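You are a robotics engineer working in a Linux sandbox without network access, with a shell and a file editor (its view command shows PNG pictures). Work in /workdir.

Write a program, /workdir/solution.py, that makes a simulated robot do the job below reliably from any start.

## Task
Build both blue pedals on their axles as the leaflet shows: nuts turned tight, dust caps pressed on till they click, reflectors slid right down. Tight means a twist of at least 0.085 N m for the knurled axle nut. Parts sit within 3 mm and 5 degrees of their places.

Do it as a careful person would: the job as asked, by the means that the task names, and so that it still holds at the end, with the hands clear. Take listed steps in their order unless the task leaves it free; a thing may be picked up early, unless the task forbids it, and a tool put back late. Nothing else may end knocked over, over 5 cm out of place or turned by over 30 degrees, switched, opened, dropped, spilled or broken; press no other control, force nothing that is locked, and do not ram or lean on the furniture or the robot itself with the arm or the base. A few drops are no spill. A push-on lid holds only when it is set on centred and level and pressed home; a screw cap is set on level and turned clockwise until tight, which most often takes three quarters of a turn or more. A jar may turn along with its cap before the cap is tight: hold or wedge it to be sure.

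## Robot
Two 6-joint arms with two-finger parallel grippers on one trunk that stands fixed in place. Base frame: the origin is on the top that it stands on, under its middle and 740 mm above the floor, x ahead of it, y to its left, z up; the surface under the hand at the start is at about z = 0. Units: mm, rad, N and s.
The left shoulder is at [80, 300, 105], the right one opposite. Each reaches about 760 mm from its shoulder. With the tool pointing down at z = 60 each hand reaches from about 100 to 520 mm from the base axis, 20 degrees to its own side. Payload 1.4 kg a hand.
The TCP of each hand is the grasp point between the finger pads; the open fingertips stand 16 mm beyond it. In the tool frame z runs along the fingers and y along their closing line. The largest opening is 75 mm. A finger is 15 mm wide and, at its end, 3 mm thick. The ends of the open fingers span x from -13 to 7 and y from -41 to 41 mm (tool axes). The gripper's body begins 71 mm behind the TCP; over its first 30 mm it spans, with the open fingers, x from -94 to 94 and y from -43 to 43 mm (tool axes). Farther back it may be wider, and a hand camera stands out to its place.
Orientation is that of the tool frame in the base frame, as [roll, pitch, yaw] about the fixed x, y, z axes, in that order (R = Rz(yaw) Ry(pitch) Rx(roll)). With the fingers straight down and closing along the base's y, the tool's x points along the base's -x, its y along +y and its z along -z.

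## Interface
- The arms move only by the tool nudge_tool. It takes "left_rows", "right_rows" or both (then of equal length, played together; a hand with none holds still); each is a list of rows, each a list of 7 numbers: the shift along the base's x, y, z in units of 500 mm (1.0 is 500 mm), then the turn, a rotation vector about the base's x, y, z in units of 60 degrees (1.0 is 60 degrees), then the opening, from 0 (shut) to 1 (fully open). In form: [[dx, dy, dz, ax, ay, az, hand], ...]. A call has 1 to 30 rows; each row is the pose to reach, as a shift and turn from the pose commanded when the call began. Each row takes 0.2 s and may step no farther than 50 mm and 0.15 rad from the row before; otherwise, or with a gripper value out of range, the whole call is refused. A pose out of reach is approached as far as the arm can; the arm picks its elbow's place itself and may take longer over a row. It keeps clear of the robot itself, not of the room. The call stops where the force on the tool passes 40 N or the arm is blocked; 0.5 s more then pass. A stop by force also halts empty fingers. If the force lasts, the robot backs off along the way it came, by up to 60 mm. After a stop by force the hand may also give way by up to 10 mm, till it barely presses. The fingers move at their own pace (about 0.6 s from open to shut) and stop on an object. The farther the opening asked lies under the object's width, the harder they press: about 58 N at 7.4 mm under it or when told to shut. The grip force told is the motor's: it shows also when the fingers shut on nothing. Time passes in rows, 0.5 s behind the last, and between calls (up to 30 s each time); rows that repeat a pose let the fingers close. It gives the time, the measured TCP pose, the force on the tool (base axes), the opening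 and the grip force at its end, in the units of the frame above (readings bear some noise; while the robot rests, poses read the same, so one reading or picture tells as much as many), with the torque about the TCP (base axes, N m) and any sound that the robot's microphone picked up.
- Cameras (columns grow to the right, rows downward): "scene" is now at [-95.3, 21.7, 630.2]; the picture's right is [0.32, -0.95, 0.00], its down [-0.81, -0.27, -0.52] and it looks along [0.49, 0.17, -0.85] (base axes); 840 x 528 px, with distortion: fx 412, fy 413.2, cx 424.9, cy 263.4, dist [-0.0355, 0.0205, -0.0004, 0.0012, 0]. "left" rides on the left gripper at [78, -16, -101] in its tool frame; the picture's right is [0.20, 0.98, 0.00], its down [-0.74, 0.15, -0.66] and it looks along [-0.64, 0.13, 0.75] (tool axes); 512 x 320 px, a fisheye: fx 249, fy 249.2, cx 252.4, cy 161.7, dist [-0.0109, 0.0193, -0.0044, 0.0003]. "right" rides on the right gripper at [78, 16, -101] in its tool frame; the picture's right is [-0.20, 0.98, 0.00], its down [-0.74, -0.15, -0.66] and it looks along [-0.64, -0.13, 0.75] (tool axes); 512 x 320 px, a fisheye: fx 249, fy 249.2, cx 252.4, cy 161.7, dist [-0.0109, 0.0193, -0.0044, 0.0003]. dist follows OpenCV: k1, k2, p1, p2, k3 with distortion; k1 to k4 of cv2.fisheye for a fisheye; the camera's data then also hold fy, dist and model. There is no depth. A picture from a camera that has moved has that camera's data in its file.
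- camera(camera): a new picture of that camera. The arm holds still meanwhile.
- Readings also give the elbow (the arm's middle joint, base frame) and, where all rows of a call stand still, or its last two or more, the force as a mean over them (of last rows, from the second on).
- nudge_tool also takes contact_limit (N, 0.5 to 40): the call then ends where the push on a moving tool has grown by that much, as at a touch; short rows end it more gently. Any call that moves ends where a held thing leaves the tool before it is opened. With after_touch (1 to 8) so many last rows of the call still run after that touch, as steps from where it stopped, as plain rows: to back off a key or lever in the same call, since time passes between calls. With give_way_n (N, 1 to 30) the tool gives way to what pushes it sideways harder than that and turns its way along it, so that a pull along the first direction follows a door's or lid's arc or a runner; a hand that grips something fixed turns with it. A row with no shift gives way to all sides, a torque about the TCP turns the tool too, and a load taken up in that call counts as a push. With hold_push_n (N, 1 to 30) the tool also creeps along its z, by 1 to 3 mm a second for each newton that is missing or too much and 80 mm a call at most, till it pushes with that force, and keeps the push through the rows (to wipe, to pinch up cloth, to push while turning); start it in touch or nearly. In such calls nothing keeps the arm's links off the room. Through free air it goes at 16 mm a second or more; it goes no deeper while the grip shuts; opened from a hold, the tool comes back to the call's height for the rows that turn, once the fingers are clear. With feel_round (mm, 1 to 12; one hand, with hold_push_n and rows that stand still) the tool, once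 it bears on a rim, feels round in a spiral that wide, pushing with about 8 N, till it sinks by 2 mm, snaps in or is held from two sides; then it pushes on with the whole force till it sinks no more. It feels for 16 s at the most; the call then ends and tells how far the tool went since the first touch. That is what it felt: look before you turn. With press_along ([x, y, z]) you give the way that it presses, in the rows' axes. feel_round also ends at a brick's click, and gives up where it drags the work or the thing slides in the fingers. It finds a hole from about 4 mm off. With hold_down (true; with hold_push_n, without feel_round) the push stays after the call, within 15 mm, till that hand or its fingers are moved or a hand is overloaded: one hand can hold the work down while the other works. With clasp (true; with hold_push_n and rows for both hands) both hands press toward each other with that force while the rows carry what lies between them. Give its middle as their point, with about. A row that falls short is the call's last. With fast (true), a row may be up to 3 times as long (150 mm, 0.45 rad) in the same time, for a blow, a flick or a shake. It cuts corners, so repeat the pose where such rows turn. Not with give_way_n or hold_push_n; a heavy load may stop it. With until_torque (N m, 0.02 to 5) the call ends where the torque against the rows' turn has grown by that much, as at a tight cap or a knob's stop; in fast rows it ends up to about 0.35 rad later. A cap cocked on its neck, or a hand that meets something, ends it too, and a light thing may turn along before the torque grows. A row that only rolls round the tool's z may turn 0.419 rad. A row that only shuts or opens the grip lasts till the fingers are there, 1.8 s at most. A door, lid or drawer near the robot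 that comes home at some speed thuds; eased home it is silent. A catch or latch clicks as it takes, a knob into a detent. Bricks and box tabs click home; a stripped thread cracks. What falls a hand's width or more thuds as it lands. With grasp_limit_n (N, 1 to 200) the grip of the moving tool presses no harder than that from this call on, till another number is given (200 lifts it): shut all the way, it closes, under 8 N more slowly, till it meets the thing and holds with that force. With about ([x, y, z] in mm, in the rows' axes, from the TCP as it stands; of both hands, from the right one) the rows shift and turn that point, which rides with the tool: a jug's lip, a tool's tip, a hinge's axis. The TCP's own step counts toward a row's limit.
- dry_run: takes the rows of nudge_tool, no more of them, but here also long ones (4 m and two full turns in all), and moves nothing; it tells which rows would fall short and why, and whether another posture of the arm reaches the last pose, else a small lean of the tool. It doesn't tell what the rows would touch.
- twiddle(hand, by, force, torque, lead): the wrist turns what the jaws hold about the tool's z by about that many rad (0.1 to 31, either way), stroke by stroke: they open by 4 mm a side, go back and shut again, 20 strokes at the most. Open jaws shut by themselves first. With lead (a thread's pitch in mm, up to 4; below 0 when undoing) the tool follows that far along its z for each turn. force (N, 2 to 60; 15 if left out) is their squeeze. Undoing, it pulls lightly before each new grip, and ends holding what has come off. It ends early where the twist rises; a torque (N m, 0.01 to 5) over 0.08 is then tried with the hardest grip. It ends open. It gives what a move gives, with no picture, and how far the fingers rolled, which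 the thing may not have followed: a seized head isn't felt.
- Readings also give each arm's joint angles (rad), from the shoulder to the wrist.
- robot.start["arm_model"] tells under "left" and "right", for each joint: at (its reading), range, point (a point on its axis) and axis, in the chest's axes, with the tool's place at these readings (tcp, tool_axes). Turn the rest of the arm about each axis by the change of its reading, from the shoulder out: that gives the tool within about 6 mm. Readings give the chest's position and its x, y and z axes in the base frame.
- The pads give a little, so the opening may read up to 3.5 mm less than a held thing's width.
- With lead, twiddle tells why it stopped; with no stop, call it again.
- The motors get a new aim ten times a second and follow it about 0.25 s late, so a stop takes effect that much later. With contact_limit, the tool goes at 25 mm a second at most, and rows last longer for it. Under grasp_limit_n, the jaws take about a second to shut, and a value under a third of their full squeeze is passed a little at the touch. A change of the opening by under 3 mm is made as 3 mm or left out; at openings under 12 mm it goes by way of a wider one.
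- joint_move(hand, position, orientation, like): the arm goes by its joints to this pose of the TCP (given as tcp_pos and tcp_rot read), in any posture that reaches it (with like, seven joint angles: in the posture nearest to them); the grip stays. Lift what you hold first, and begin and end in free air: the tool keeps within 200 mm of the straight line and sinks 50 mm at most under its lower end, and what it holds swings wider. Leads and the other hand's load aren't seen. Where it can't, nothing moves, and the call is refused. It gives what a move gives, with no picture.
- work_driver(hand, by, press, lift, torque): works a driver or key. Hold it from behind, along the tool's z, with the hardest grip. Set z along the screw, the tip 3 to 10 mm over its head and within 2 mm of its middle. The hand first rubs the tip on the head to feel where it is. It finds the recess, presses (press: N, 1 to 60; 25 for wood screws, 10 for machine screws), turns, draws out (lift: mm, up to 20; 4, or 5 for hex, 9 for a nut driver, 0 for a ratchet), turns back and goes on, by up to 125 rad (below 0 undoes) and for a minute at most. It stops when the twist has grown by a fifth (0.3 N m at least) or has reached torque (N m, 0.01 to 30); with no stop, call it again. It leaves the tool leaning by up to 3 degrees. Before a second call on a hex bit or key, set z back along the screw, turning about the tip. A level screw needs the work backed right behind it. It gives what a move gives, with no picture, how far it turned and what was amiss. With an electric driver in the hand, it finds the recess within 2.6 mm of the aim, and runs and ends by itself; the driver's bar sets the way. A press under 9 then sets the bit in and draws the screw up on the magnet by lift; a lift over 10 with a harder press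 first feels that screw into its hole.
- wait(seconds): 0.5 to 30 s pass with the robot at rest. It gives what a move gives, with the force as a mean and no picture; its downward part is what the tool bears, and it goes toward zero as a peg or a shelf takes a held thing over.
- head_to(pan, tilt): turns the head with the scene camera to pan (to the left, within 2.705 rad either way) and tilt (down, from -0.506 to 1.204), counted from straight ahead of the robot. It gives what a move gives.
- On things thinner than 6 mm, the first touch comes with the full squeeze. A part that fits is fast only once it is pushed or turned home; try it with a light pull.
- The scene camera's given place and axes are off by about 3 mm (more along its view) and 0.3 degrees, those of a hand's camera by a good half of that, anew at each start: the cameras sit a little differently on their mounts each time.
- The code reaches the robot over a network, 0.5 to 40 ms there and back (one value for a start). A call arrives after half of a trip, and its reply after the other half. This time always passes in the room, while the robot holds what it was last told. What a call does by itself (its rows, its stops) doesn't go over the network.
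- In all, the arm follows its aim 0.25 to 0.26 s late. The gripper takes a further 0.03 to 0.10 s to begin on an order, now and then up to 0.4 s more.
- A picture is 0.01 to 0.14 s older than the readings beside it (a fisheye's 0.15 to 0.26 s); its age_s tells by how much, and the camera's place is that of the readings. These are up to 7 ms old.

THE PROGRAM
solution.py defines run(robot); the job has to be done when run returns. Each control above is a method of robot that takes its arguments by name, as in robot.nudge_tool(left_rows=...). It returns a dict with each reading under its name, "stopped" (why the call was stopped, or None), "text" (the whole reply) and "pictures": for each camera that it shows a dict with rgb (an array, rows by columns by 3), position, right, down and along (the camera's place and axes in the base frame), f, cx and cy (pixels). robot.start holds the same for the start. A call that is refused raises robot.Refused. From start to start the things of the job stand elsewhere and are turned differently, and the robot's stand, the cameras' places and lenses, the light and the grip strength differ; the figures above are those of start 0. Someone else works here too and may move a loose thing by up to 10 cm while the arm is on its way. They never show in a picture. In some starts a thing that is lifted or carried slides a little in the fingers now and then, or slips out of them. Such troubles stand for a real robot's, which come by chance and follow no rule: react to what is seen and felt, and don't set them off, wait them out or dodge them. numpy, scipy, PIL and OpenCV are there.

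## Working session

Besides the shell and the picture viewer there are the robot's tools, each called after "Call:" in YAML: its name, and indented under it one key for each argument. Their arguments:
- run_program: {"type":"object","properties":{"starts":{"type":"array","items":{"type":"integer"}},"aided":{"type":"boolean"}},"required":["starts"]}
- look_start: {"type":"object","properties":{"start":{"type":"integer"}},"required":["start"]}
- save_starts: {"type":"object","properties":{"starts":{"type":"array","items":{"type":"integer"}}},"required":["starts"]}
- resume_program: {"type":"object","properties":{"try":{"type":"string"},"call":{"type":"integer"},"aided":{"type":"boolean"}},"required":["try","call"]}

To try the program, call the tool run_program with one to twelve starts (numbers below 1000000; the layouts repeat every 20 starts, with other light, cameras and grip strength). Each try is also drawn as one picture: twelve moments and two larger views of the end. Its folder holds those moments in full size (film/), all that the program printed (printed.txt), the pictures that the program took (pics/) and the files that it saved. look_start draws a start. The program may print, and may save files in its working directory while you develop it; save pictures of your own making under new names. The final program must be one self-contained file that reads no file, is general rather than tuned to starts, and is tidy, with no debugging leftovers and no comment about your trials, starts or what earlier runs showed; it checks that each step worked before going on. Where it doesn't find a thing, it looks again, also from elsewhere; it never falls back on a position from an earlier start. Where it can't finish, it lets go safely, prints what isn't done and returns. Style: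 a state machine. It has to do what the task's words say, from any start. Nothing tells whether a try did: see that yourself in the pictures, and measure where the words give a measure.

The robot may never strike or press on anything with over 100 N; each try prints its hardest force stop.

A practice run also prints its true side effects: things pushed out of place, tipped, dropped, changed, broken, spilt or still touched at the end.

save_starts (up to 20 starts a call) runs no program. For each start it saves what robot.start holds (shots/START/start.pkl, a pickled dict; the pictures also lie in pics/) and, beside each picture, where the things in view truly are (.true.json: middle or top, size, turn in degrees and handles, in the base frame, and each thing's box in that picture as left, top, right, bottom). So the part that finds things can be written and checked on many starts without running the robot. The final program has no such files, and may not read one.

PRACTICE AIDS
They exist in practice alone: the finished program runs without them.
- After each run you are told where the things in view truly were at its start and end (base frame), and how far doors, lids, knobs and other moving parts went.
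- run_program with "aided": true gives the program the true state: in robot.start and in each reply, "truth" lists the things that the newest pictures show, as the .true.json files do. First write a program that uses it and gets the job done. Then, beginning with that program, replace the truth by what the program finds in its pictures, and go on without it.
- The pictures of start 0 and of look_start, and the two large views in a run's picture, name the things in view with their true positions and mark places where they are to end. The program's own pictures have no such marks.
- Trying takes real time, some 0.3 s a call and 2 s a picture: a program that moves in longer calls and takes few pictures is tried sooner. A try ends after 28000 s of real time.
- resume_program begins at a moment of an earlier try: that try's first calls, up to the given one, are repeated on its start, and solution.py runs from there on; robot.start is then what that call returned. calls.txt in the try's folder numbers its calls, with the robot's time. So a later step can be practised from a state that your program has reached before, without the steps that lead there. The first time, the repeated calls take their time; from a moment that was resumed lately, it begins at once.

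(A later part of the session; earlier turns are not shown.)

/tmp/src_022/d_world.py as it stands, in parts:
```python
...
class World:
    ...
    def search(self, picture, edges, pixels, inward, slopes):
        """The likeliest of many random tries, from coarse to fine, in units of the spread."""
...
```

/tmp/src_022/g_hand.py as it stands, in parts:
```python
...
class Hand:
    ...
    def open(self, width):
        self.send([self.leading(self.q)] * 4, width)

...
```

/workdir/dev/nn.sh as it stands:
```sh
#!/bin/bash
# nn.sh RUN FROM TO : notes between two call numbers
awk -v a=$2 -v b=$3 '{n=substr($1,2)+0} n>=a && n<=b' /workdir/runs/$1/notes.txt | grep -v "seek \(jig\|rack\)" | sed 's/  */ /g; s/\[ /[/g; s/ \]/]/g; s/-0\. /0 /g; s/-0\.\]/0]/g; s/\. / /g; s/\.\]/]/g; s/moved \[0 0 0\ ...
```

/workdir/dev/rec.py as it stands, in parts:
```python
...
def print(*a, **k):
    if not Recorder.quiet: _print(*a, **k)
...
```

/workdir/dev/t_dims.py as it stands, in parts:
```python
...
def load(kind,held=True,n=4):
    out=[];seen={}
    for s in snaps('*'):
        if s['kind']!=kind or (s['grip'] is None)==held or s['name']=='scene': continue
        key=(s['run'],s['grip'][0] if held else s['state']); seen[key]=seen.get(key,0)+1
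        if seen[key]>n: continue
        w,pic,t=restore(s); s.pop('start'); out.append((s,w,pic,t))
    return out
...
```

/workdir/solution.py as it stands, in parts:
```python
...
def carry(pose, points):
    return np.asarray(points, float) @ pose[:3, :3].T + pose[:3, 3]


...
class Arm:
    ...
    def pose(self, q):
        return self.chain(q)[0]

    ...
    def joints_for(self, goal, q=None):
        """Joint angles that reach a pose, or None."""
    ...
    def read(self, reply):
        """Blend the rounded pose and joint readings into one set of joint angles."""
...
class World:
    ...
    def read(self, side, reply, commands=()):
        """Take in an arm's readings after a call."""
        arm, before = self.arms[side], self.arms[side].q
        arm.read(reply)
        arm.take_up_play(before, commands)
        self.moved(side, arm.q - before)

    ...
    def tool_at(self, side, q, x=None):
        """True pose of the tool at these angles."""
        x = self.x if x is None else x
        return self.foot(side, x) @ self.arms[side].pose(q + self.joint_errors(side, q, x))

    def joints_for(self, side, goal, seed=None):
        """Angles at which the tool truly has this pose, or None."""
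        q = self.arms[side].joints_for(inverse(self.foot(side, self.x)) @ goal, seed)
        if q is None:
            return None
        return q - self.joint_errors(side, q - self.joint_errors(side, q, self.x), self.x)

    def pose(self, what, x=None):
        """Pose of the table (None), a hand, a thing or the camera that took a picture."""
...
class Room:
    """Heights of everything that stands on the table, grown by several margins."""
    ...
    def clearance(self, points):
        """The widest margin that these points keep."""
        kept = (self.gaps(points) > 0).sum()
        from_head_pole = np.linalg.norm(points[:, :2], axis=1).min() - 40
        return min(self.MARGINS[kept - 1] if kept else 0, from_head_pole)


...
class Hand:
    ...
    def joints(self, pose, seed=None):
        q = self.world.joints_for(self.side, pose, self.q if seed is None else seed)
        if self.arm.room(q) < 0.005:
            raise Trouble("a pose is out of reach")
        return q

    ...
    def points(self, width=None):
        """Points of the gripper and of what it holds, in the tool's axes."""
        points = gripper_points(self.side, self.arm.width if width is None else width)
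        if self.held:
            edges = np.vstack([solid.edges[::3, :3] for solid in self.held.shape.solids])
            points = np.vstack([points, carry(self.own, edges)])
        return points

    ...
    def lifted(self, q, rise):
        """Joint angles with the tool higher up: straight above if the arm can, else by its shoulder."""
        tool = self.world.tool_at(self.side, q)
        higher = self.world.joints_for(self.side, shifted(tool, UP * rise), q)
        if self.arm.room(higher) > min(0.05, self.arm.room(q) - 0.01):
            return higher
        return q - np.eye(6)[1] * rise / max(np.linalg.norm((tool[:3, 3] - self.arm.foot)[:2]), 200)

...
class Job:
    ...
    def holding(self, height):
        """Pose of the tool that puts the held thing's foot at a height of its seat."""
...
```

```bash
cd /workdir; cat > /tmp/p2.py <<'E'
import pickle,sys,numpy as np
np.set_printoptions(precision=1,suppress=True,linewidth=220)
run=sys.argv[1]
J=pickle.load(open('snaps/%s.j'%run,'rb'))
L=pickle.load(open('runs/%s/log.pkl'%run,'rb'))
for i,(n,k,r) in enumerate(L):
    if r.get('stopped'): print(i,n,list(k),r['stopped'],'\n',r['text'][:900])
for side in ('left','right'):
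    print(side)
    for j in J:
        if j['side']==side and j['goal'] is not None and j['state'] in('approach','survey') and len(j['cmd'])>8: print(j['call'],j['state'],'offset',(j['goal'][2].sum(0)/2*1000),'cmd-q',(j['cmd'][-1]-j['q'])*1000)
E
python3 /tmp/p2.py 022_start144; python3 /tmp/p2.py 022_start149 | cut -c1-200
```

```text
536 nudge_tool ['right_rows'] stopped in row 6 (right hand): the held thing left the tool; the commanded pose is now the measured one 
 time: 430.7
left_tcp_pos: [311.8, 394.3, 217.2]
left_tcp_rot: [3.14, 0.323, -2.79]
left_force: [0.3, 0.0, -0.4]
left_ft_torque: [-0.02, -0.02, -0.03]
left_width: 40.3
left_gripper_force: 0.1
left_joint angles: [-0.358, -0.079, 0.0, 1.522, 1.377, 1.571, -0.007]
left_elbow: [59.0, 299.9, 368.0]
right_tcp_pos: [312.5, -170.7, 172.2]
right_tcp_rot: [-3.112, 0.489, -2.526]
right_force: [0.2, 0.6, 0.6]
right_ft_torque: [-0.02, 0.04, -0.02]
right_width: 0.0
right_gripper_force: 38.7
right_joint angles: [0.469, -0.225, 0.0, 1.866, 1.014, 1.532, -0.129]
right_elbow: [25.0, -317.9, 361.8]
right joints allow a turn about the tool's z of: [2.269, -1.92]
chest position: [-0.1, 0.1, 105.0]
chest axes: [[1.0, 0.0, 0.0], [0.0, 1.0, 0.0], [0.0, 0.0, 1.0]]
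head pan, tilt: [0.0, 0.998]
stopped in row 6 (right hand): the held thing left the tool; the commanded pose is now the measured one
left
88 approach offset [-0.1 -0.5  0.5  0.2  0.1  0. ] cmd-q [  0.7  17.9  12.  -19.5  12.6  11.3]
301 approach offset [-0.9 -0.8  0.5  1.5  0.1 -0.3] cmd-q [-10.9 -11.7 -28.   21.4 -20.  -20.4]
441 approach offset [-1.2 -0.  -0.2  1.4  0.1 -0.6] cmd-q [  4.1  30.2   9.1 -24.2  16.1  13.4]
477 approach offset [-0.1 -0.1 -1.6  1.7  0.8  0.6] cmd-q [ -6.1 -41.   28.6 -27.7 -16.1 -17.2]
520 approach offset [-1.6 -0.4 -6.3 -0.7 -0.7 -0.9] cmd-q [ -2.1  -9.9 -21.8  21.7  14.1  19.4]
887 approach offset [-0.9  0.3 -6.3 -0.8 -0.7 -0.6] cmd-q [15.  -7.9 -3.6 19.3 35.9 48.2]
1027 approach offset [ 1.8 -7.8  1.   4.8  5.8  8.3] cmd-q [ -5.7 -41.9  13.   31.7  31.3  32.7]
1195 approach offset [ 2.  -8.6  0.7  5.6  6.   8.3] cmd-q [  5.6 -42.4  38.3 -24.9  -6.   11. ]
1344 survey offset [ 0.4 -8.6  1.6  5.2  1.3  8.3] cmd-q [ -8.  -37.2   9.2 -10.4   0.1   4.5]
1374 survey offset [-0.9 -9.4  4.3  2.8  0.4  9.1] cmd-q [ -6.7 -24.7  -5.4  24.4  29.1  37.8]
1440 survey offset [-0.5 -9.9  4.5  2.2  0.7  9.9] cmd-q [-12.9 -24.2  -9.5   0.2  25.8  28.5]
1471 survey offset [ -1.4 -10.2   3.2   2.6   0.9  10.7] cmd-q [-11.7 -24.  -16.9  18.9  26.3  34.6]
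1511 survey offset [ -1.8 -10.5   6.5   1.5   0.6  11.5] cmd-q [ -5.3 -35.4   6.2  19.   33.1  38.2]
1538 survey offset [ -0.2 -11.3   6.1   1.3   1.5  12.3] cmd-q [-14.  -30.2   2.5  27.1  25.7  31.1]
1565 survey offset [ -1.  -11.8   7.8   0.7   1.3  13.1] cmd-q [-11.  -32.2  -1.   28.3  28.9  32.8]
1592 survey offset [ -0.3 -12.4   7.1   0.4   1.3  13.9] cmd-q [-13.4 -26.5  -2.2  30.3  27.6  33.2]
1619 survey offset [ -1.5 -12.3   6.3   1.    0.4  14.7] cmd-q [ -5.4 -26.4  -4.1  21.3  32.8  39.6]
1651 approach offset [ -0.2 -12.2   6.5   1.5   1.2  15.5] cmd-q [-12.5 -30.4  -8.3   1.5  28.1  43. ]
1862 approach offset [ -0.3 -12.6   5.7   2.3   2.   15.4] cmd-q [  1.3  -9.8  31.9 -17.6  10.6   8.1]
2042 approach offset [  0.8 -12.6   1.4   7.7   7.5  15.5] cmd-q [-20.1 -32.5  -1.3  37.5  23.6  23.7]
2103 approach offset [  0.1 -13.    0.6   7.7   7.5  14.7] cmd-q [22.8 -6.3  9.2  9.6 37.5 56.1]
2151 approach offset [  1.  -13.    0.3   9.7   9.1  15.5] cmd-q [ 18.9 -35.2  10.2  12.6  36.4  50.1]
right
87 approach offset [-0.1  0.3  0.3 -0.7  0.  -0.6] cmd-q [-11.  -11.3  -3.7 -16.4  12.6 -12.9]
302 approach offset [-0.4  1.1 -0.5  0.   0.  -0.6] cmd-q [  4.8  16.3  23.9 -31.6   5.9 -11.2]
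440 approach offset [ 0.5  0.6 -2.1  1.1  0.4 -0.2] cmd-q [ -8.4 -24.4  15.4  24.9  13.4  14.3]
521 approach offset [ 0.6  0.  -1.7  1.3  0.4 -0. ] cmd-q [  4.1 -23.1  15.  -21.5 -17.2 -15.2]
540 survey offset [ 0.1  1.8 -1.1  0.5  0.5  0.8] cmd-q [ -8.2  19.6 -25.4  27.8  15.7  14.8]
544 approach offset [ 0.2  1.9 -1.2  1.   0.4  0.8] cmd-q [  8.5 -24.9  11.6 -22.  -15.2  -8.6]
656 approach offset [ 0.5 -6.5 -4.3 -1.5  0.8  0.4] cmd-q [  6.2  15.8  14.1 -20.7 -15.   -9.2]
885 approach offset [-0.2 -1.2 -4.4  2.   0.3 -2.1] cmd-q [ -5.6 -15.4 -27.8  26.6 -14.9  -5.9]
1028 approach offset [ 0.1 -0.6 -4.7  2.2  0.3 -1.4] cmd-q [  3.   25.   11.5 -23.2  14.1   7.8]
1051 approach offset [ 0.2  0.4 -7.4  4.6  0.7 -1.5] cmd-q [ -7.6 -30.7  10.8 -22.2  13.2  10.5]
1194 approach offset [ 0.2  0.6 -6.2  3.   0.5 -0.9] cmd-q [ -7.  -18.3  10.1 -22.6 -14.3  -8.1]
1653 approach offset [ 0.3  0.8 -5.7  2.6  0.6 -0.6] cmd-q [  1.3  28.9   8.2 -26.   15.6   4.9]
1861 approach offset [-0.6  0.7 -3.   2.3  0.1 -2.5] cmd-q [ -6.5 -12.  -33.5  26.5 -14.3  -9.3]
2043 approach offset [-0.5  1.5 -3.7  2.5  0.2 -2.3] cmd-q [  4.6  11.3  21.2 -23.6  17.    6.1]
2102 approach offset [ -0.6   2.1 -10.    5.4   0.2  -1.3] cmd-q [-7.6 -5.  -9.9 27.9 12.9 13.3]
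620 nudge_tool ['right_rows'] stopped in row 5 (right hand): the held thing left the tool; the commanded pose is now the measured one 
 time: 311.7
left_tcp_pos: [313.5, 393.0, 214.8]
left_tcp_rot: [3.138, 0.313, -2.789]
left_force: [-0.4, 0.1, -0.1]
left_ft_torque: [0.02, -0.03, -0.02]
left_width: 40.3
left_gripper_force: 0.1
left_joint angles: [-0.349, -0.068, 0.0, 1.52, 1.377, 1.576, 0.003]
left_elbow: [62.0, 301.0, 368.1]
right_tcp_pos: [405.0, -134.1, 150.2]
right_tcp_rot: [3.105, 0.482, 2.772]
right_force: [-1.2, -0.4, -0.2]
right_ft_torque: [-0.03, -0.01, 0.01]
right_width: 0.0
right_gripper_force: 45.8
right_joint angles: [0.515, 0.216, 0.0, 1.497, 1.079, 1.913, 0.815]
right_elbow: [127.0, -261.8, 363.1]
right joints allow a turn about the tool's z of: [1.222, -2.967]
chest position: [-0.1, 0.0, 104.9]
chest axes: [[1.0, 0.0, 0.0], [0.0, 1.0, 0.0], [0.0, 0.0, 1.0]]
head pan, tilt: [0.0, 1.002]
stopped in row 5 (right hand): the held thing left the tool; the commanded pose is now the measured one
left
141 approach offset [ 0.1 -0.2  0.1 -0.2  0.4  0.7] cmd-q [  5.5  21.6  15.4 -26.2  -9.8  14.4]
377 approach offset [ 0.6  0.5 -1.5  1.1  1.1 -0.1] cmd-q [ -9.  -14.3  16.1  20.6  16.3  18.1]
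553 approach offset [ 0.9  0.9 -2.1  1.4  1.6  0.4] cmd-q [  5.8  24.8   8.5 -22.3 -14.6   3.3]
577 approach offset [ 0.9  0.5 -0.4  0.2  1.1 -0.2] cmd-q [ -5.1 -24.   10.6 -20.   17.3   8.8]
608 approach offset [ 1.6 -0.8 -1.6 -1.1  1.3  0.6] cmd-q [ -9.3 -23.5 -19.8  20.9  13.1  12.1]
820 approach offset [ 1.4 -1.1 -1.3 -1.3  0.9  0.5] cmd-q [ 18.4 -77.6  36.  -29.8  12.8  50.1]
1001 approach offset [  5.7 -10.4   9.2  -6.1   4.6   8.5] cmd-q [ 26.2 -20.   33.  -12.6  38.7  47.6]
1309 approach offset [  5.4 -10.4   9.2  -0.6   7.9   8.5] cmd-q [ 29.3 -44.4  -1.5  39.9  45.8  53.4]
1385 approach offset [  1.6 -10.4   5.4   2.6   4.2   8.5] cmd-q [ -2.4 -64.7  11.9   1.7  33.9  40. ]
1401 survey offset [  1.5 -10.4   1.2   9.    7.9   8.5] cmd-q [-23.1 -44.1 -10.   44.8  -5.3  -3.9]
1429 approach offset [  0.7 -11.2   1.2   9.8   7.9   9.3] cmd-q [ 19.4 -24.1  36.8 -15.   38.7  50.7]
1620 approach offset [  4.  -11.2   8.8   7.8   7.4   9.3] cmd-q [ 17.9 -29.   16.5 -18.9  15.5  20.8]
1624 survey offset [  4.  -11.2   8.8   7.8   7.4   9.3] cmd-q [ -8.9 -21.1  19.8 -27.8 -10.1 -14.2]
1648 approach offset [  4.3 -11.    8.    7.    7.4   9. ] cmd-q [  3.6 -41.2  20.4 -30.  -13.9 -10.1]
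1803 approach offset [-0.4 -2.5 -0.7  2.1  0.5  0.2] cmd-q [ -9.7 -20.5  16.9 -22.5  19.7  24.9]
1938 approach offset [-0.1 -0.8 -0.2  1.2  0.3 -0.2] cmd-q [ -9.6  17.9  17.8 -25.1  13.2  11.7]
1974 approach offset [-1.  -2.  -0.8  2.3  0.6 -1.6] cmd-q [  7.2  20.5  25.1 -31.  -16.8 -12.2]
2001 approach offset [-1.1 -1.8  1.   1.1  0.3 -1.9] cmd-q [ -7.4 -18.5 -19.7  20.2 -13.7  -9.8]
2086 approach offset [-0.8 -1.4  1.   0.6  0.3 -1.6] cmd-q [  6.8  19.1  16.7 -21.8  15.2   6.9]
2136 approach offset [-0.7 -0.6  0.6  1.   0.6 -1.9] cmd-q [  3.8 -21.2  17.1 -23.   14.2   6.9]
2187 approach offset [-0.4 -0.1  0.5  0.7  0.9 -1.5] cmd-q [  5.3 -19.1  12.  -19.7  15.    9.1]
2226 approach offset [-0.4 -2.9  0.1  0.9  1.1 -1. ] cmd-q [  5.8 -34.6  25.1 -29.8  15.2   5.4]
right
140 approach offset [-0.3 -0.7  0.8 -0.8 -0.3 -0.4] cmd-q [ -4.7 -18.8  12.5 -16.7   5.7 -11.6]
609 approach offset [ 0.1 -0.5  0.4 -0.2 -0.3 -0.3] cmd-q [  2.7  19.3  19.5 -22.2  18.4  11.6]
624 survey offset [-0.7 -0.7  0.6  0.7  1.1 -0. ] cmd-q [ -7.2 -18.   13.4  23.4 -19.9 -16.4]
628 approach offset [-0.6 -0.4  0.4  0.9  0.5 -0.4] cmd-q [  6.9  16.9  16.5 -21.1  19.8  13.5]
818 approach offset [ 0.2 -3.9 -2.5 -3.2 -1.3 -1.1] cmd-q [ -9.3 -22.6  17.6  21.6  16.7  15.7]
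2002 approach offset [-0.3 -4.3 -1.7 -3.5 -1.1 -1.2] cmd-q [  7.9  17.5  17.7 -24.1 -13.7   9.3]
2085 approach offset [-0.7 -1.6 -1.6  0.9  0.4 -1.4] cmd-q [ -7.9 -23.6  16.2  17.2   5.5 -15.1]
```

```bash
cd /workdir; grep -n "XX" runs/022_start145/notes.txt | head -3 | cut -c1-120; dev/nn.sh 022_start145 0 2000 190 | tail -n +1 | grep -v "seek \(cap\|reflector\)" | awk '/forced/{f=1} f{print; n++} n>22{exit}'; dev/nn.sh 022_start145 0 2000 190 | grep "== approach"; cat runs/022_start145/printed.txt | uniq -c
```

```text
61:#371    XX Trouble('no free way')
64:#372    XX Trouble('no free way')
67:#373    XX Trouble('no free way')
#128 == approach red left cost 1.3 lean 18 -150 -120 from [220.4 -0.7 13]
#192 == approach red left cost 1.4 lean 12 -90 -105 from [231 219.1 13]
#218 == approach body left cost 1.9 lean 24 -90 -90 from [468.8 93.5 0]
      1 align: forced set-down of the body
     32 bring: no free way
      1 Not done: body, green, nut, cap, reflector
      1 real 1051 s, cpu 185 s
```

```bash
cd /workdir; for s in 140 141 142 143 146 147 148 150 151; do echo == $s; grep "XX" runs/022_start$s/notes.txt | cut -c1-100; done
```

```text
== 140
== 141
#959    XX Trouble('the nut is not down')
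#983    XX Trouble('the nut catches at a height of 129 mm')
#1003    XX Trouble('the nut catches at a height of 130 mm')
#1030    XX Trouble('the nut is not down')
== 142
== 143
#1042    XX Trouble('the nut is not down')
== 146
#1818    XX Trouble('the reflector catches at a height of 99 mm')
#1856    XX Trouble('the reflector catches at a height of 99 mm')
== 147
#1153    XX Trouble('the nut is not where it was')
== 148
#2350    XX Trouble('the reflector catches at a height of 99 mm')
== 150
== 151
#934    XX Trouble('the arm fell short')
```

```bash
cd /workdir; dev/nn.sh 022_start145 218 380 190 | head -50; echo; dev/nn.sh 022_start141 900 1130 190 | grep -v "seek \(cap\|reflector\|body\)" | head -120
```

```text
#218 seek red seen 0.80/0.80 at [385.9 182.4 34.3] moved [0 0.1 0.3] [0 0 0] true-est [-0.9 -2.4 -0.3] z [34.0, 42.0] tilt 0 est 0.0
#218 == approach body left cost 1.9 lean 24 -90 -90 from [468.8 93.5 0]
#220 seek body seen 0.75/0.76 at [468.7 93.5 0] true-est [-0.7 -2.5 0] z [0.0, 78.0] tilt 0 est 0.0
#224 seek body seen 0.78/0.78 at [468.7 93.5 0] true-est [-0.7 -2.5 0] z [0.0, 78.0] tilt 0 est 0.0
#224 == grasp 
#225 glide to z 83.9 miss [0.6 0.1 2.1] F [8.1, -3.0, 2.0] w 40.7
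#226 glide to z 82.9 miss [0.3 0.6 0] F [3.9, -1.1, 4.3] w 40.7
#228 take body 0.75 at [469.7 94.4 0.2] moved [0.9 0.8 0.2] w 26.2 53.0 true-est [-1.6 -3.4 -0.2] z [0.0, 78.0] tilt 0 est 0.1
#230 seek body seen 0.74/0.74 at [465 96.5 14.3] true-est [-1.7 -3.2 -0.2] z [13.0, 93.0] tilt 1 est 1.2
#230 == bring 
#232 seek body seen 0.76/0.77 at [383.4 182.9 140.9] true-est [-0.9 -2.8 0.1] z [141.0, 219.0] tilt 1 est 0.7
#232 == align 
#241 seek body seen 0.76/0.77 at [385.7 180.6 131.9] true-est [-0.8 -2.7 0.1] z [132.0, 210.0] tilt 0 est 0.2
#250 seek body seen 0.75/0.76 at [386.7 182.5 132.7] true-est [-0.5 -2.5 0.3] z [132.0, 211.0] tilt 0 est 0.2
#257 seek body seen 0.76/0.76 at [385.9 182.4 131.4] true-est [-1 -2.3 -0.4] z [131.0, 209.0] tilt 0 est 0.3
#257 == recover 
#261 == set_down 
#371 == bring 
#371 XX Trouble('no free way')
#371 == recover 
#372 == bring 
#372 XX Trouble('no free way')
#372 == recover 
#373 == bring 
#373 XX Trouble('no free way')
#373 == recover 
#374 == bring 
#374 XX Trouble('no free way')
#374 == recover 
#375 == set_down 

#900 seek green seen 0.86/0.87 at [220.3 -0.3 -0.4] moved [0 0.1 0.1] [0 0 0] true-est [2.7 3.3 0.9] z [0.0, 7.0] tilt 0 est 0.1
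#904 seek green seen 0.84/0.85 at [220.3 -0.3 -0.4] true-est [2.7 3.3 0.9] z [0.0, 7.0] tilt 0 est 0.1
#904 == grasp 
#905 glide to z 18.8 miss [0.6 -1.7 2.5] F [-0.4, 0.0, 2.4] w 33.4
#906 glide to z 17.8 miss [0.6 -1.4 2.3] F [0.1, 0.1, 3.2] w 33.4
#908 take green 0.89 at [220.1 -0.6 -0.2] moved [-0.2 -0.3 0.1] w 17.2 50.4 true-est [2.9 3.6 0.7] z [0.0, 7.0] tilt 0 est 0.1
#910 seek green seen 0.83/0.87 at [219.3 0.5 18.1] true-est [2.7 3.5 0.4] z [18.0, 25.0] tilt 0 est 0.1
#910 == bring 
#912 seek green seen 0.74/0.80 at [382.5 127 147.4] true-est [2.5 4 0.1] z [148.0, 155.0] tilt 1 est 0.6
#912 == align 
#916 seek green seen 0.73/0.78 at [383.1 125.4 132.6] true-est [1.9 4.6 -0.1] z [133.0, 140.0] tilt 0 est 0.2
#916 == insert 
#917 glide to z 141.2 miss [0.1 0.4 0.2] F [5.8, -3.1, 2.5] w 17.2
#918 glide to z 134.2 miss [0.2 0.3 0.1] F [5.7, -3.0, 3.0] w 17.2
#918 == release 
#918 open [0.02, 0.12, -0.01] grip 51.2 17.2
#920 == check 
#921 seek green seen 0.73/0.78 at [382.6 125.6 113.1] moved [0 0 0.4] [0 0 0] true-est [2.4 4.4 0.4] z [114.0, 121.0] tilt 0 est 0.0
#921 == approach nut left cost 2.4 lean 12 -15 -120 from [449.2 217.8 0]
#923 seek nut seen 0.69/0.78 at [448.7 217.4 0] moved [-0.5 -0.4 0] [0 0 0] true-est [2.3 4.6 0.5] z [0.0, 11.0] tilt 0 est 0.0
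#929 seek nut seen 0.77/0.77 at [448.7 217.4 0] true-est [2.3 4.6 0.5] z [0.0, 11.0] tilt 0 est 0.0
#929 == grasp 
#930 glide to z 19.1 miss [0 0.1 0.5] F [0.6, -0.7, 1.7] w 33.4
#932 take nut 0.63 at [448.6 217.1 0.1] moved [-0.1 -0.2 0.1] w 16.6 51.3 true-est [1.4 4.9 0.4] z [0.0, 11.0] tilt 0 est 0.0
#934 seek nut seen 0.61/0.66 at [448 217.3 18.4] true-est [2 4.7 0.1] z [18.0, 29.0] tilt 0 est 0.2
#934 == bring 
#936 seek nut seen 0.56/0.64 at [380.4 121.6 144.4] true-est [2.6 4.4 0.1] z [144.0, 155.0] tilt 0 est 0.3
#936 == align 
#944 seek nut seen 0.49/0.60 at [382.9 126.1 131.6] true-est [2.1 4.9 -0.1] z [132.0, 143.0] tilt 0 est 0.3
#953 seek nut seen 0.49/0.52 at [382.9 125.8 132.5] true-est [2.1 4.2 0] z [133.0, 144.0] tilt 0 est 0.4
#953 == insert 
#954 glide to z 145.9 miss [-0.3 0.6 1.4] F [1.8, -0.6, 2.8] w 16.6
#954 == press_home 
#955 press 4 [381.8 126.5 124.1] F [-4.3, 1.8, 3.7]
#956 press 8 [381.5 126.7 123.1] F [-2.5, 1.2, 9.6]
#959 seek nut seen 0.47/0.62 at [380.8 126.9 127.1] moved [-0.9 0.5 1.7] [-0.1 -0.1 0] true-est [4.2 3.2 -1.6] z [126.0, 137.0] tilt 0 est 0.1
#959 XX Trouble('the nut is not down')
#959 == recover 
#963 == bring 
#965 seek nut seen 0.54/0.55 at [381.6 126.4 142.5] true-est [4.4 2.6 -1] z [141.0, 152.0] tilt 1 est 0.3
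#965 == align 
#974 seek nut seen 0.54/0.55 at [383.7 125.5 133.9] true-est [4.4 3.5 -1.4] z [132.0, 144.0] tilt 1 est 0.2
#981 seek nut seen 0.54/0.55 at [382.8 125.7 130.7] true-est [4.2 3.3 -1.2] z [129.0, 140.0] tilt 1 est 0.1
#981 == insert 
#982 glide to z 144.2 miss [0.2 0.4 4.5] F [5.3, -2.9, 5.4] w 16.4
#983 glide to z 138.2 miss [0.6 0 9.7] F [2.7, -0.3, 12.1] w 16.4
#983 XX Trouble('the nut catches at a height of 129 mm')
#983 == recover 
#987 == bring 
#989 seek nut seen 0.54/0.57 at [382.9 125.8 140.8] true-est [4 3.2 -1.3] z [139.0, 150.0] tilt 1 est 0.3
#989 == align 
#996 seek nut seen 0.54/0.56 at [384.4 125.2 133.3] true-est [4.6 2.8 -1.8] z [132.0, 143.0] tilt 1 est 0.4
#1001 seek nut seen 0.55/0.55 at [383.9 124.9 131] true-est [4.1 3.1 -1.5] z [129.0, 140.0] tilt 1 est 0.4
#1001 == insert 
#1002 glide to z 144.2 miss [0.2 -0.1 4.6] F [6.1, -3.2, 4.6] w 16.4
#1003 glide to z 138.2 miss [1.4 -0.7 10.7] F [5.3, -2.5, 6.5] w 16.4
#1003 XX Trouble('the nut catches at a height of 130 mm')
#1003 == recover 
#1007 == bring 
#1009 seek nut seen 0.55/0.57 at [382.1 125.8 141.6] true-est [3.9 3.2 -1.1] z [140.0, 151.0] tilt 1 est 0.1
#1009 == align 
#1018 seek nut seen 0.54/0.57 at [381.5 127.2 133.9] true-est [4.6 2.8 -1.4] z [132.0, 143.0] tilt 1 est 0.2
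#1024 seek nut seen 0.56/0.59 at [381.2 126.4 132.5] true-est [4.8 3.6 -2] z [131.0, 142.0] tilt 1 est 0.0
#1024 == insert 
#1025 glide to z 144.2 miss [-0.3 0.5 1.8] F [5.7, -2.8, 4.6] w 16.4
#1025 == press_home 
#1026 press 4 [380.8 127.1 125.9] F [-1.2, 0.9, 5.5]
#1027 press 8 [380.4 127.2 125] F [1.5, -0.3, 12.0]
#1030 seek nut seen 0.59/0.59 at [380.8 126.8 127.3] true-est [4.3 3.2 -1.8] z [126.0, 137.0] tilt 0 est 0.3
#1030 XX Trouble('the nut is not down')
#1030 == recover 
#1035 == release 
#1035 open [-0.04, -0.03, -0.05] grip 50.7 16.4
#1037 == check 
#1038 seek nut seen 0.88/0.90 at [382.6 126 125.5] moved [0 0.3 -0.3] [-0.1 0 0] true-est [2.4 4 0] z [126.0, 137.0] tilt 0 est 0.1
#1038 == tighten nut left cost 0.0 lean 12 -58 -178 from [382.6 126 125.5]
#1040 seek nut seen 0.58/0.59 at [382.7 126 125.4] moved [0.1 0 -0.1] [0 0 0] true-est [2.3 4 0.1] z [126.0, 137.0] tilt 0 est 0.1
#1044 glide to z 144.5 miss [0.5 0.8 -0.1] F [5.4, -3.2, 3.1] w 28.3
#1053 open [-0.03, -0.07, 0.06] grip 24.9 16.6
#1057 open [0.05, -0.19, 0.09] grip 24.5 16.6
#1059 seek nut seen 0.61/0.60 at [382.7 126 124.8] moved [0 0 0.1] [0 0 0] true-est [2.3 4 -0.3] z [125.0, 136.0] tilt 0 est 0.1
#1062 open [0.06, -0.15, 0.09] grip 24.2 16.6
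#1066 open [0.02, -0.1, 0.07] grip 21.7 16.8
#1068 seek nut seen 0.61/0.61 at [382.7 126 124.1] moved [0 0 -0.1] [0 0 0] true-est [2.3 4 0.4] z [124.0, 135.0] tilt 0 est 0.1
#1071 open [0.0, 0.05, 0.05] grip 24.4 16.8
#1075 open [0.01, -0.05, 0.09] grip 24.4 16.8
#1077 seek nut seen 0.64/0.64 at [382.6 126 123.5] true-est [2.4 4 0] z [124.0, 135.0] tilt 0 est 0.2
#1080 open [0.1, -0.08, 0.09] grip 25.0 16.6
#1084 open [0.04, -0.05, 0.08] grip 24.7 16.8
#1086 seek nut seen 0.58/0.62 at [382.6 126 122.7] moved [0 0 -0.1] [0 0 0] true-est [2.4 4 -0.2] z [123.0, 134.0] tilt 0 est 0.2
#1089 open [0.0, -0.12, 0.05] grip 24.9 16.6
#1093 open [-0.02, -0.1, 0.06] grip 24.5 16.8
#1095 seek nut seen 0.62/0.62 at [382.6 126 122.2] moved [0 0 0.1] [0 0 0] true-est [2.4 4 0.3] z [122.0, 133.0] tilt 0 est 0.2
#1098 open [0.01, -0.16, 0.03] grip 21.7 16.8
#1102 open [0.09, -0.01, 0.07] grip 24.7 16.6
#1104 seek nut seen 0.61/0.61 at [382.6 126 121.5] true-est [2.4 4 0] z [122.0, 133.0] tilt 0 est 0.2
#1107 open [0.05, -0.1, 0.09] grip 24.1 16.8
#1111 open [0.03, -0.13, 0.07] grip 36.3 16.6
#1113 seek nut seen 0.60/0.60 at [382.6 126 120.9] moved [0 0 0.1] [0 0 0] true-est [2.4 3.9 -0.4] z [121.0, 132.0] tilt 0 est 0.2
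#1116 open [0.09, 0.02, 0.09] grip 37.3 16.6
#1120 open [-0.05, -0.06, 0.11] grip 37.5 16.6
#1122 seek nut seen 0.55/0.56 at [382.6 126 120.1] moved [0 0 -0.2] [0 0 0] true-est [2.4 3.9 0.4] z [120.0, 131.0] tilt 0 est 0.2
#1125 open [0.09, 0.06, 0.08] grip 35.1 16.8
#1129 open [-0.01, -0.17, 0.07] grip 33.1 16.8
```

```bash
cd /workdir; dev/nn.sh 022_start143 1000 1075 190 | grep -v "seek \(cap\|reflector\|body\)" | head -60; cat dev/k3.py; cat dev/t_all.py; (timeout 560 python3 dev/jdump.py 022_start143 &  timeout 560 python3 dev/jdump.py 022_start147; wait)
```

```text
#1001 seek nut seen 0.70/0.70 at [160.1 0 -0.3] true-est [-4.1 3 0.8] z [0.0, 11.0] tilt 0 est 0.1
#1001 == grasp 
#1002 glide to z 18.8 miss [0.6 -1.3 2.1] F [-0.5, -0.1, 1.0] w 32.8
#1003 glide to z 17.8 miss [0.4 -0.6 1.4] F [-0.5, -0.2, 2.5] w 32.8
#1005 take nut 0.51 at [160.4 0.2 -0.3] moved [0.3 0.2 0] w 16.5 59.6 true-est [-4.4 2.9 0.8] z [0.0, 11.0] tilt 0 est 0.1
#1007 seek nut seen 0.59/0.62 at [159.9 1.5 18.7] true-est [-4.9 2.5 0.8] z [19.0, 30.0] tilt 0 est 0.3
#1007 == bring 
#1009 seek nut seen 0.67/0.68 at [390 130.1 144.9] true-est [-3.9 1.9 -0.4] z [145.0, 156.0] tilt 0 est 0.4
#1009 == align 
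#1018 seek nut seen 0.64/0.66 at [390.2 127.6 132.4] true-est [-4.1 2.4 0.1] z [133.0, 144.0] tilt 0 est 0.1
#1026 seek nut seen 0.66/0.66 at [389.4 127 131.2] true-est [-4.4 2 0.3] z [131.0, 142.0] tilt 0 est 0.2
#1034 seek nut seen 0.63/0.64 at [390.1 127.2 133.3] true-est [-4.1 2.7 0.2] z [134.0, 145.0] tilt 1 est 0.5
#1036 seek nut seen 0.66/0.67 at [389.3 127.6 130.5] true-est [-4.3 2.5 0] z [130.0, 142.0] tilt 0 est 0.5
#1036 == insert 
#1037 glide to z 145.2 miss [1.5 -0.9 2.9] F [6.0, -2.6, 3.2] w 16.2
#1037 == press_home 
#1038 press 4 [391.2 126.5 127.2] F [-1.1, 0.7, 5.4]
#1039 press 8 [390.7 126.9 126.1] F [-0.6, 0.0, 10.0]
#1042 seek nut seen 0.65/0.65 at [391.4 126.4 128.3] true-est [-4.4 2.6 0.2] z [129.0, 140.0] tilt 0 est 0.4
#1042 XX Trouble('the nut is not down')
#1042 == recover 
#1046 == bring 
#1048 seek nut seen 0.66/0.67 at [389.8 127.2 144.7] true-est [-3.8 1.7 -0.2] z [145.0, 156.0] tilt 0 est 0.0
#1048 == align 
#1054 seek nut seen 0.62/0.62 at [389.5 127.1 132.2] true-est [-4.5 1.9 0.3] z [132.0, 144.0] tilt 0 est 0.2
#1054 == insert 
#1055 glide to z 145.2 miss [0.1 0.1 1.4] F [4.6, -4.1, 2.1] w 16.2
#1055 == press_home 
#1056 press 4 [389.2 127.9 124.1] F [-1.2, 0.8, 4.9]
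#1057 press 8 [388.8 128.1 123.2] F [-0.6, 0.7, 10.1]
#1060 seek nut seen 0.69/0.70 at [389.3 127.9 125.4] true-est [-4.3 2.1 0.1] z [126.0, 137.0] tilt 0 est 0.3
#1060 == release 
#1060 open None grip 59.6 16.2
#1062 == check 
#1063 seek nut seen 0.83/0.83 at [389.6 127.8 125.2] moved [0 0.2 -0.6] [0 0 0] true-est [-4.6 2.2 0.3] z [126.0, 137.0] tilt 0 est 0.0
#1063 == tighten nut left cost 0.0 lean 12 -58 -178 from [389.6 127.8 125.2]
#1065 seek nut seen 0.51/0.56 at [389.6 127.8 125.3] moved [0 0 0.1] [0 0 0] true-est [-4.6 2.2 0.2] z [126.0, 137.0] tilt 0 est 0.1
#1070 glide to z 144.4 miss [-0.1 -0.2 1.9] F [5.7, -3.1, 2.6] w 28.2
exec(open('/workdir/dev/lib.py').read())
ims=[];lab=[]
for part in sys.argv[1].split(';'):
    run,ids=part.split(':'); ids=[int(i) for i in ids.split(',')]; done=set()
    for s in snaps(run):
        if s['call'] in ids and s['call'] not in done:
            done.add(s['call']); w,pic,t=restore(s)
            if not isinstance(t.carrier,str): w.loosen(t,on_table(1,.03))
            x,_,m,e=w.fit(pic,[t]); c=pic.pixels(carry(inverse(w.pose(pic))@w.pose(t,x),[(0,0,t.shape.height/2)]))[0]
            ims.append(overlay(w,pic,[t],4,(c[0]-35,c[1]-55,c[0]+35,c[1]+55),x)[::-1,::-1]); lab.append('%s %d %.2f'%(run[9:],s['call'],m[0]))
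sheet(ims,'/workdir/v/a.png',5,1,labels=lab)
exec(open('/workdir/dev/lib.py').read())
R={};cnt={}
for s in snaps(sys.argv[1]):
    if s['kind'] not in sys.argv[2].split(','): continue
    w,pic,t=restore(s); p=carry(w.pose(t),(0,0,t.shape.height/2))
    ok=any(NAMES.get(u['name'])==t.kind and np.linalg.norm(u['centre']-p)<7 for u in s['truth'])
    g='held' if isinstance(t.carrier,str) else 'seat' if s['state'] in('check','tighten') else 'loose'
    key=(s['run'],g,s['state'],s['t']); cnt[key]=cnt.get(key,0)+1
    if not ok or cnt[key]>1: continue
    if g!='held': w.loosen(t,[1,1,1.5*(g=='seat'),0,0,.02])
    _,_,m,e=w.fit(pic,[t]); R.setdefault((t.kind,g),[]).append((m[0],s['run'][9:],s['call']))
    if g=='loose':
        t.base=inverse(w.pose(t.carrier))@shifted(w.pose(t),turn(UP*s['call'])@(t.shape.reach*.6+20,0,0)); w.loosen(t,on_table(3,.1)); _,_,m,e=w.fit(pic,[t]); R.setdefault((t.kind,'neg'),[]).append((m[0]*(e[0]>2),s['run'][9:],s['call']))
for k,v in sorted(R.items()):
    v.sort(reverse=k[1]=='neg'); print(k,len(v),'med %.2f'%np.median([x[0] for x in v]),' '.join('%.2f(%s:%d)'%x for x in v[:4]))
022_start143 218 50 of 790 1739
022_start147 239 63 of 1010 1672
```

```bash
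cd /workdir; export OMP_NUM_THREADS=1 OPENBLAS_NUM_THREADS=1; python3 dev/k3.py "022_start141:934,936,944,953,959,965,981,1024,1030,1040"
```

```text
(no output)
```

View /workdir/v/a.png

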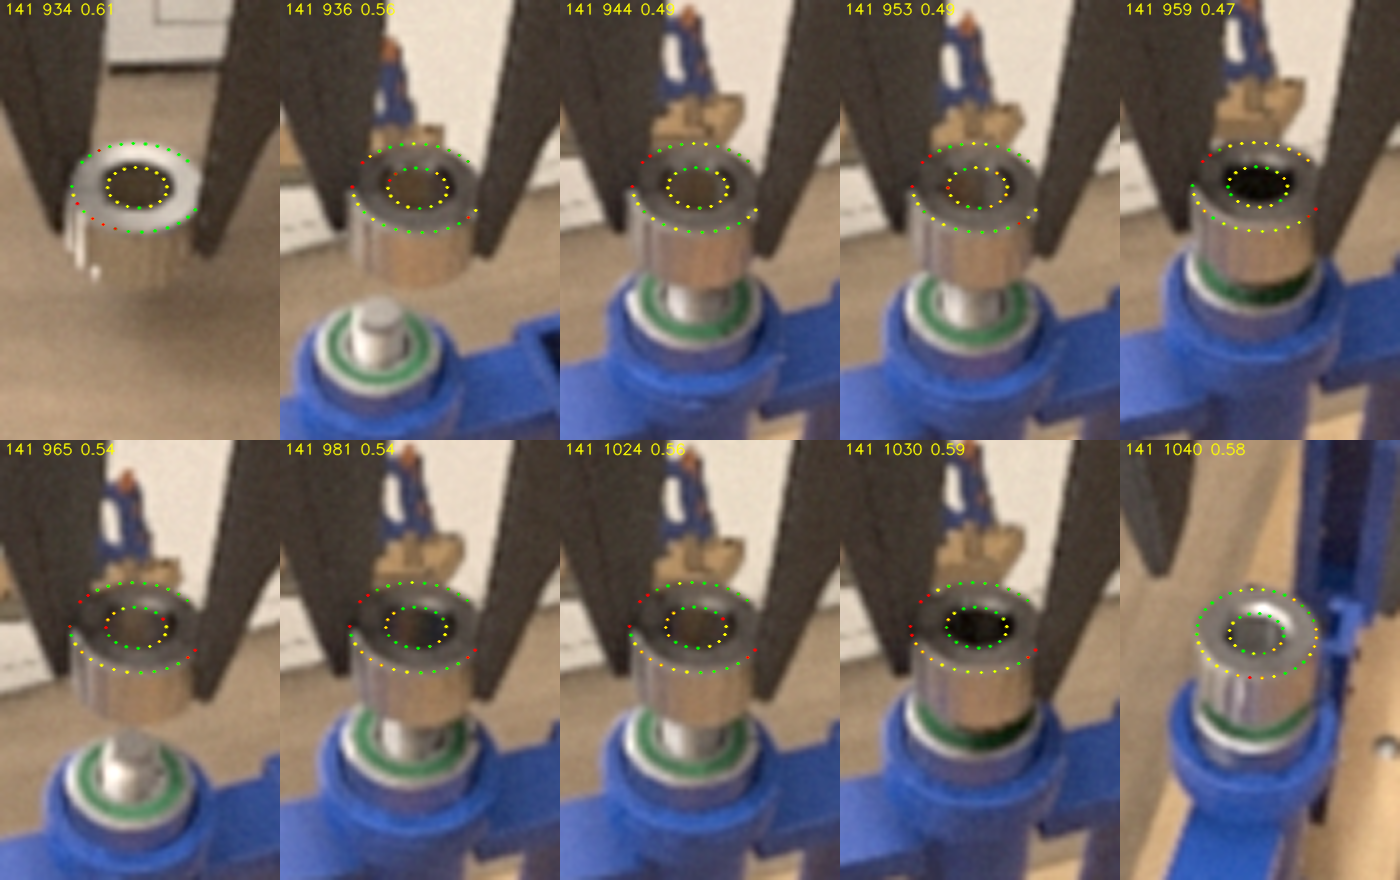

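```bash
cd /workdir; cat > /tmp/p3.py <<'E'
import re,glob,numpy as np
np.set_printoptions(precision=1,suppress=True)
vec=lambda s:np.array([float(v) for v in s.split()])
n={}
for f in sorted(glob.glob('runs/02[0-2]_start*/notes.txt')):
    held=None;last=None;state=''
    for l in open(f):
        m=re.search(r'== (\w+)',l)
        if m: state=m[1]
        if m and m[1] in('release','survey','approach'): held=None
        m=re.search(r'take (\w+) .*true-est \[(.*?)\]',l)
        if m: held=m[1];last=vec(m[2])
        m=re.search(r'#(\d+) +seek (\w+) \w+ (\S+) at \[(.*?)\] moved \[(.*?)\] \[(.*?)\] true-est \[(.*?)\]',l)
        if m and m[2]==held:
            mv=vec(m[5]);te=vec(m[7]); n[held]=n.get(held,0)+1
            if np.abs(mv).max()>.3 or np.abs(te-last).max()>2.0: print(f[5:17],m[1],state,held,m[3],'z',vec(m[4])[2],'moved',mv,vec(m[6]),'err change',te-last)
            last=te
print(n)
E
python3 /tmp/p3.py
```

```text
020_start100 222 bring body 0.20/0.74 z 140.1 moved [-1.8 -1.2 -1.2] [-0.7  1.   2.7] err change [ 0.3 -0.5 -1.2]
020_start101 317 grasp body 0.72/0.73 z 15.4 moved [0. 0. 0.] [0. 0. 0.] err change [-1.1 -1.  -3.5]
020_start101 319 bring body 0.66/0.67 z 139.6 moved [0. 0. 0.] [0. 0. 0.] err change [0.8 0.6 3.8]
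020_start102 332 align body 0.28/0.78 z 124.9 moved [-0.3  0.2 -4.8] [-0.  -0.   0.1] err change [ 0.2 -0.1  0.1]
020_start105 294 bring body 0.21/0.77 z 129.2 moved [ 1.4  0.3 -7.1] [ 0.2 -0.9 -0. ] err change [-0.1 -0.5  0.8]
020_start105 312 align body 0.25/0.78 z 128.8 moved [-0.6 -0.2 -3.4] [-0.1  0.5 -0.2] err change [0.  0.5 0.6]
020_start105 948 grasp cap 0.61/0.75 z 20.8 moved [-1.  -0.1  1.1] [-0.  -0.2  0. ] err change [ 1.1  0.  -1.7]
020_start107 334 align body 0.16/0.67 z 128.6 moved [ 0.2 -0.  -2.9] [ 0.1  0.1 -4.5] err change [-0.7  0.2  0.5]
020_start108 461 press_home nut 0.46/0.67 z 125.1 moved [ 0.9 -0.5 -0.1] [0.1 0.2 0. ] err change [-0.5  0.1  0.5]
020_start110 493 press_home nut 0.35/0.65 z 126.1 moved [0.4 0.4 0.6] [-0.1  0.1  0. ] err change [ 0.4  0.  -0.7]
020_start111 678 grasp green 0.16/0.75 z 34.0 moved [ 0.1 -0.7  2.4] [-0.3 -0.1  0.1] err change [-0.9  1.4 -3. ]
021_start114 736 press_home nut 0.51/0.65 z 127.0 moved [-1.2  1.2  1.2] [-0.2 -0.2 -0. ] err change [ 0.9 -0.7 -1.3]
021_start115 515 press_home nut 0.53/0.77 z 126.0 moved [0.3 0.4 0.4] [ 0. -0. -0.] err change [ 0.1  0.5 -0.8]
021_start116 406 bring body 0.12/0.68 z 136.1 moved [-2.1  1.1 -0.8] [ 0.4  1.  -7.7] err change [-0.1 -0.8  0.3]
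021_start116 584 press_home nut 0.31/0.62 z 126.5 moved [-2.   1.2  0.7] [-0.1 -0.1 -0. ] err change [ 0.5 -0.5 -0.4]
021_start116 1060 align reflector 0.48/0.51 z 102.9 moved [0. 0. 0.] [0. 0. 0.] err change [-0.8 -1.3 -4.2]
021_start116 1069 align reflector 0.44/0.54 z 102.5 moved [0. 0. 0.] [0. 0. 0.] err change [0.8 1.1 3.4]
021_start117 624 press_home nut 0.46/0.76 z 125.0 moved [ 0.1  0.  -0.8] [ 0. -0. -0.] err change [-0.6  0.   0.7]
021_start123 1218 align reflector 0.47/0.67 z 103.7 moved [-2.6  0.2  0.5] [0.1 2.1 1.1] err change [ 0.9 -0.5 -0.5]
021_start123 1227 align reflector 0.39/0.59 z 105.9 moved [ 2.4 -0.   0.8] [-0.1 -3.2 -0.1] err change [-0.8  0.6 -1.3]
021_start126 470 press_home nut 0.58/0.79 z 125.6 moved [0.4 0.4 0.2] [-0.1  0.1 -0. ] err change [-0.3  0.5 -0.3]
021_start126 610 press_home nut 0.50/0.70 z 125.6 moved [ 0.7 -0.4 -0. ] [ 0.1  0.1 -0. ] err change [ 0.  -0.1  0.2]
022_start141 959 press_home nut 0.47/0.62 z 127.1 moved [-0.9  0.5  1.7] [-0.1 -0.1 -0. ] err change [ 2.1 -1.  -1.6]
022_start142 1185 bring nut 0.55/0.72 z 144.8 moved [-1.   0.9  0.6] [-0.3 -0.3 -0. ] err change [ 0.6 -0.6 -0.2]
022_start143 1217 align nut 0.81/0.81 z 134.7 moved [0. 0. 0.] [0. 0. 0.] err change [-0.7 -0.5 -2.7]
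022_start144 500 align body 0.30/0.70 z 130.6 moved [-0.1  0.1 -1.2] [-0.  -0.1  2.3] err change [-0.1 -0.6 -0.6]
022_start144 1248 align nut 0.34/0.66 z 126.0 moved [-0.4  0.2 -0.9] [-0.1 -0.1 -0. ] err change [0.2 0.4 0.5]
022_start146 465 bring body 0.27/0.79 z 137.7 moved [ 0.5  0.3 -1.3] [ 0.2 -0.5 -3.7] err change [0.6 0.1 0.9]
022_start146 528 press_home body 0.33/0.64 z 36.9 moved [-3.1  0.7  0. ] [ 0.5  1.4 -2.3] err change [-0.7  0.1  0. ]
022_start149 648 align body 0.21/0.65 z 132.5 moved [ 0.1 -1.3 -0.1] [-0.2 -0.   2.7] err change [ 0.2  0.6 -0.2]
022_start149 1019 bring green 0.60/0.76 z 128.3 moved [ 1.6 -1.8 -2.2] [0.1 0.1 0.3] err change [-2.2  1.6  1.9]
022_start149 1046 align green 0.50/0.70 z 131.0 moved [ 1.8 -1.8 -1.7] [ 0.4  0.4 -0.1] err change [-2.7  1.6  1.9]
022_start149 1474 align green 0.53/0.71 z 130.5 moved [ 0.5 -0.3  0.3] [ 0.1  0.1 -0. ] err change [-0.9 -0.6  0. ]
{'red': 309, 'body': 396, 'green': 558, 'nut': 363, 'cap': 303, 'reflector': 622}
```

```bash
cd /workdir; cat > dev/at.py <<'E'
"""at(run, call): replays a run's own program up to a call; gives its globals and its Job"""
import pickle,numpy as np
class End(BaseException): pass
def at(run,call):
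    g={}; exec(compile(open(f'/workdir/runs/{run}/solution.py').read(),'solution.py','exec'),g); g['print']=lambda *a,**k:None
    class Replay:
        Refused=ValueError
        def __init__(s): s.log=pickle.load(open(f'/workdir/runs/{run}/log.pkl','rb')); s.start=s.log[0][2]; s.i=0
        def seen(s,*a): pass
        def __getattr__(s,n):
            def f(**k):
                s.i+=1
                if s.i>call or s.log[s.i][0]!=n: print('ends at',s.i,n); raise End()
                return s.log[s.i][2]
            return f
    jobs=[]; init=g['Job'].__init__
    def myinit(j,r): init(j,r); jobs.append(j)
    g['Job'].__init__=myinit
    try: g['run'](Replay())
    except End: pass
    return g,jobs[0]
E
cat > /tmp/p4.py <<'E'
exec(open('/workdir/dev/at.py').read())
g,j=at('022_start145',371); globals().update(g)
h=j.hand; seat=j.move.seat; print(h.side,seat.pose(0)[:3,3],np.degrees(j.move.last),h.pose[:3,3])
goal=h.joints(j.holding(seat.entry+15), j.world.joints_for(h.side,j.holding(seat.entry)))
print('q',h.q*100,'goal',goal*100)
room=Room(j.world); pts=h.points()
placed=lambda q: carry(j.world.tool_at(h.side,q),pts)
print(room.clearance(placed(h.q)),room.clearance(placed(goal)))
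for hh in range(90,280,30):
    l=h.lifted(goal,max(0,hh-placed(goal)[:,2].min())); f=h.lifted(h.q,max(0,hh-placed(h.q)[:,2].min()))
    print(hh,placed(l)[:,2].min().round(),np.array([room.clearance(placed(f+(l-f)*s)) for s in np.linspace(0,1,15)]), np.linalg.norm(placed(l)[:,:2],axis=1).min()-40)
for t in j.world.things: print(t.kind,j.world.pose(t)[:3,3])
E
timeout 500 python3 /tmp/p4.py
```

```text
ends at 372 nudge_tool
```

```bash
cd /workdir; sed -i "s/globals().update(g)/globals().update({k:v for k,v in g.items() if k!='print'})/" /tmp/p4.py; timeout 500 python3 /tmp/p4.py
```

```text
ends at 372 nudge_tool
left [130. -90.   0.] -90.0 [379.  184.4 242.7]
q [ 37.9  19.8 113.8 145.3 171.8  31.1] goal [145.6  46.3 130.4 133.5 197.6 140.6]
26 16
90 82.0 [ 26.   26.   16.   26.   26.   26.   26.   26.   26.   26.   26.   26.   26.   12.3 -12.4] -12.369800931965703
120 108.0 [ 26.   26.   16.   26.   26.   26.   26.   26.   26.   26.   26.   26.   20.6   9.2 -16. ] -15.957511155134288
150 134.0 [ 26.   26.   26.   26.   26.   26.   26.   26.   26.   26.   26.   22.7   9.9   2.6 -21.3] -21.305167526720865
180 160.0 [ 26.   26.   26.   26.   26.   26.   26.   26.   26.   26.   26.   13.   -3.   -7.9 -25.7] -25.718578827008663
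210 186.0 [ 26.   26.   26.   26.   26.   26.   26.   26.   26.   26.   25.3   4.9 -15.5 -24.8 -23.6] -23.570899535423226
240 211.0 [ 26.   26.   26.   26.   26.   26.   26.   26.   26.   26.   17.3  -2.6 -22.  -38.7 -38.5] -38.46898516172992
270 236.0 [ 26.   26.   26.   26.   26.   26.   26.   26.   26.   26.   14.9  -5.4 -25.3 -38.4 -37.6] -37.60526699135732
body [ 407.5 -164.1   -0. ]
body [380.1 185.1 159.6]
jig [386.1 112.3   0. ]
rack [225.7 109.5   0. ]
red [386.7  42.2  34.2]
red [385.9 182.4  34.3]
green [217.5 -55.6  13. ]
green [233.8 274.4  13. ]
reflector [223.2  55.3   5. ]
reflector [225.   91.4   5. ]
reflector [226.7 127.5   5. ]
reflector [228.4 163.5   5. ]
cap [305.8 195.8   0. ]
cap [290.8 -78.   -0. ]
nut [441.7 254.    0. ]
nut [427.5 -62.1   0. ]
```

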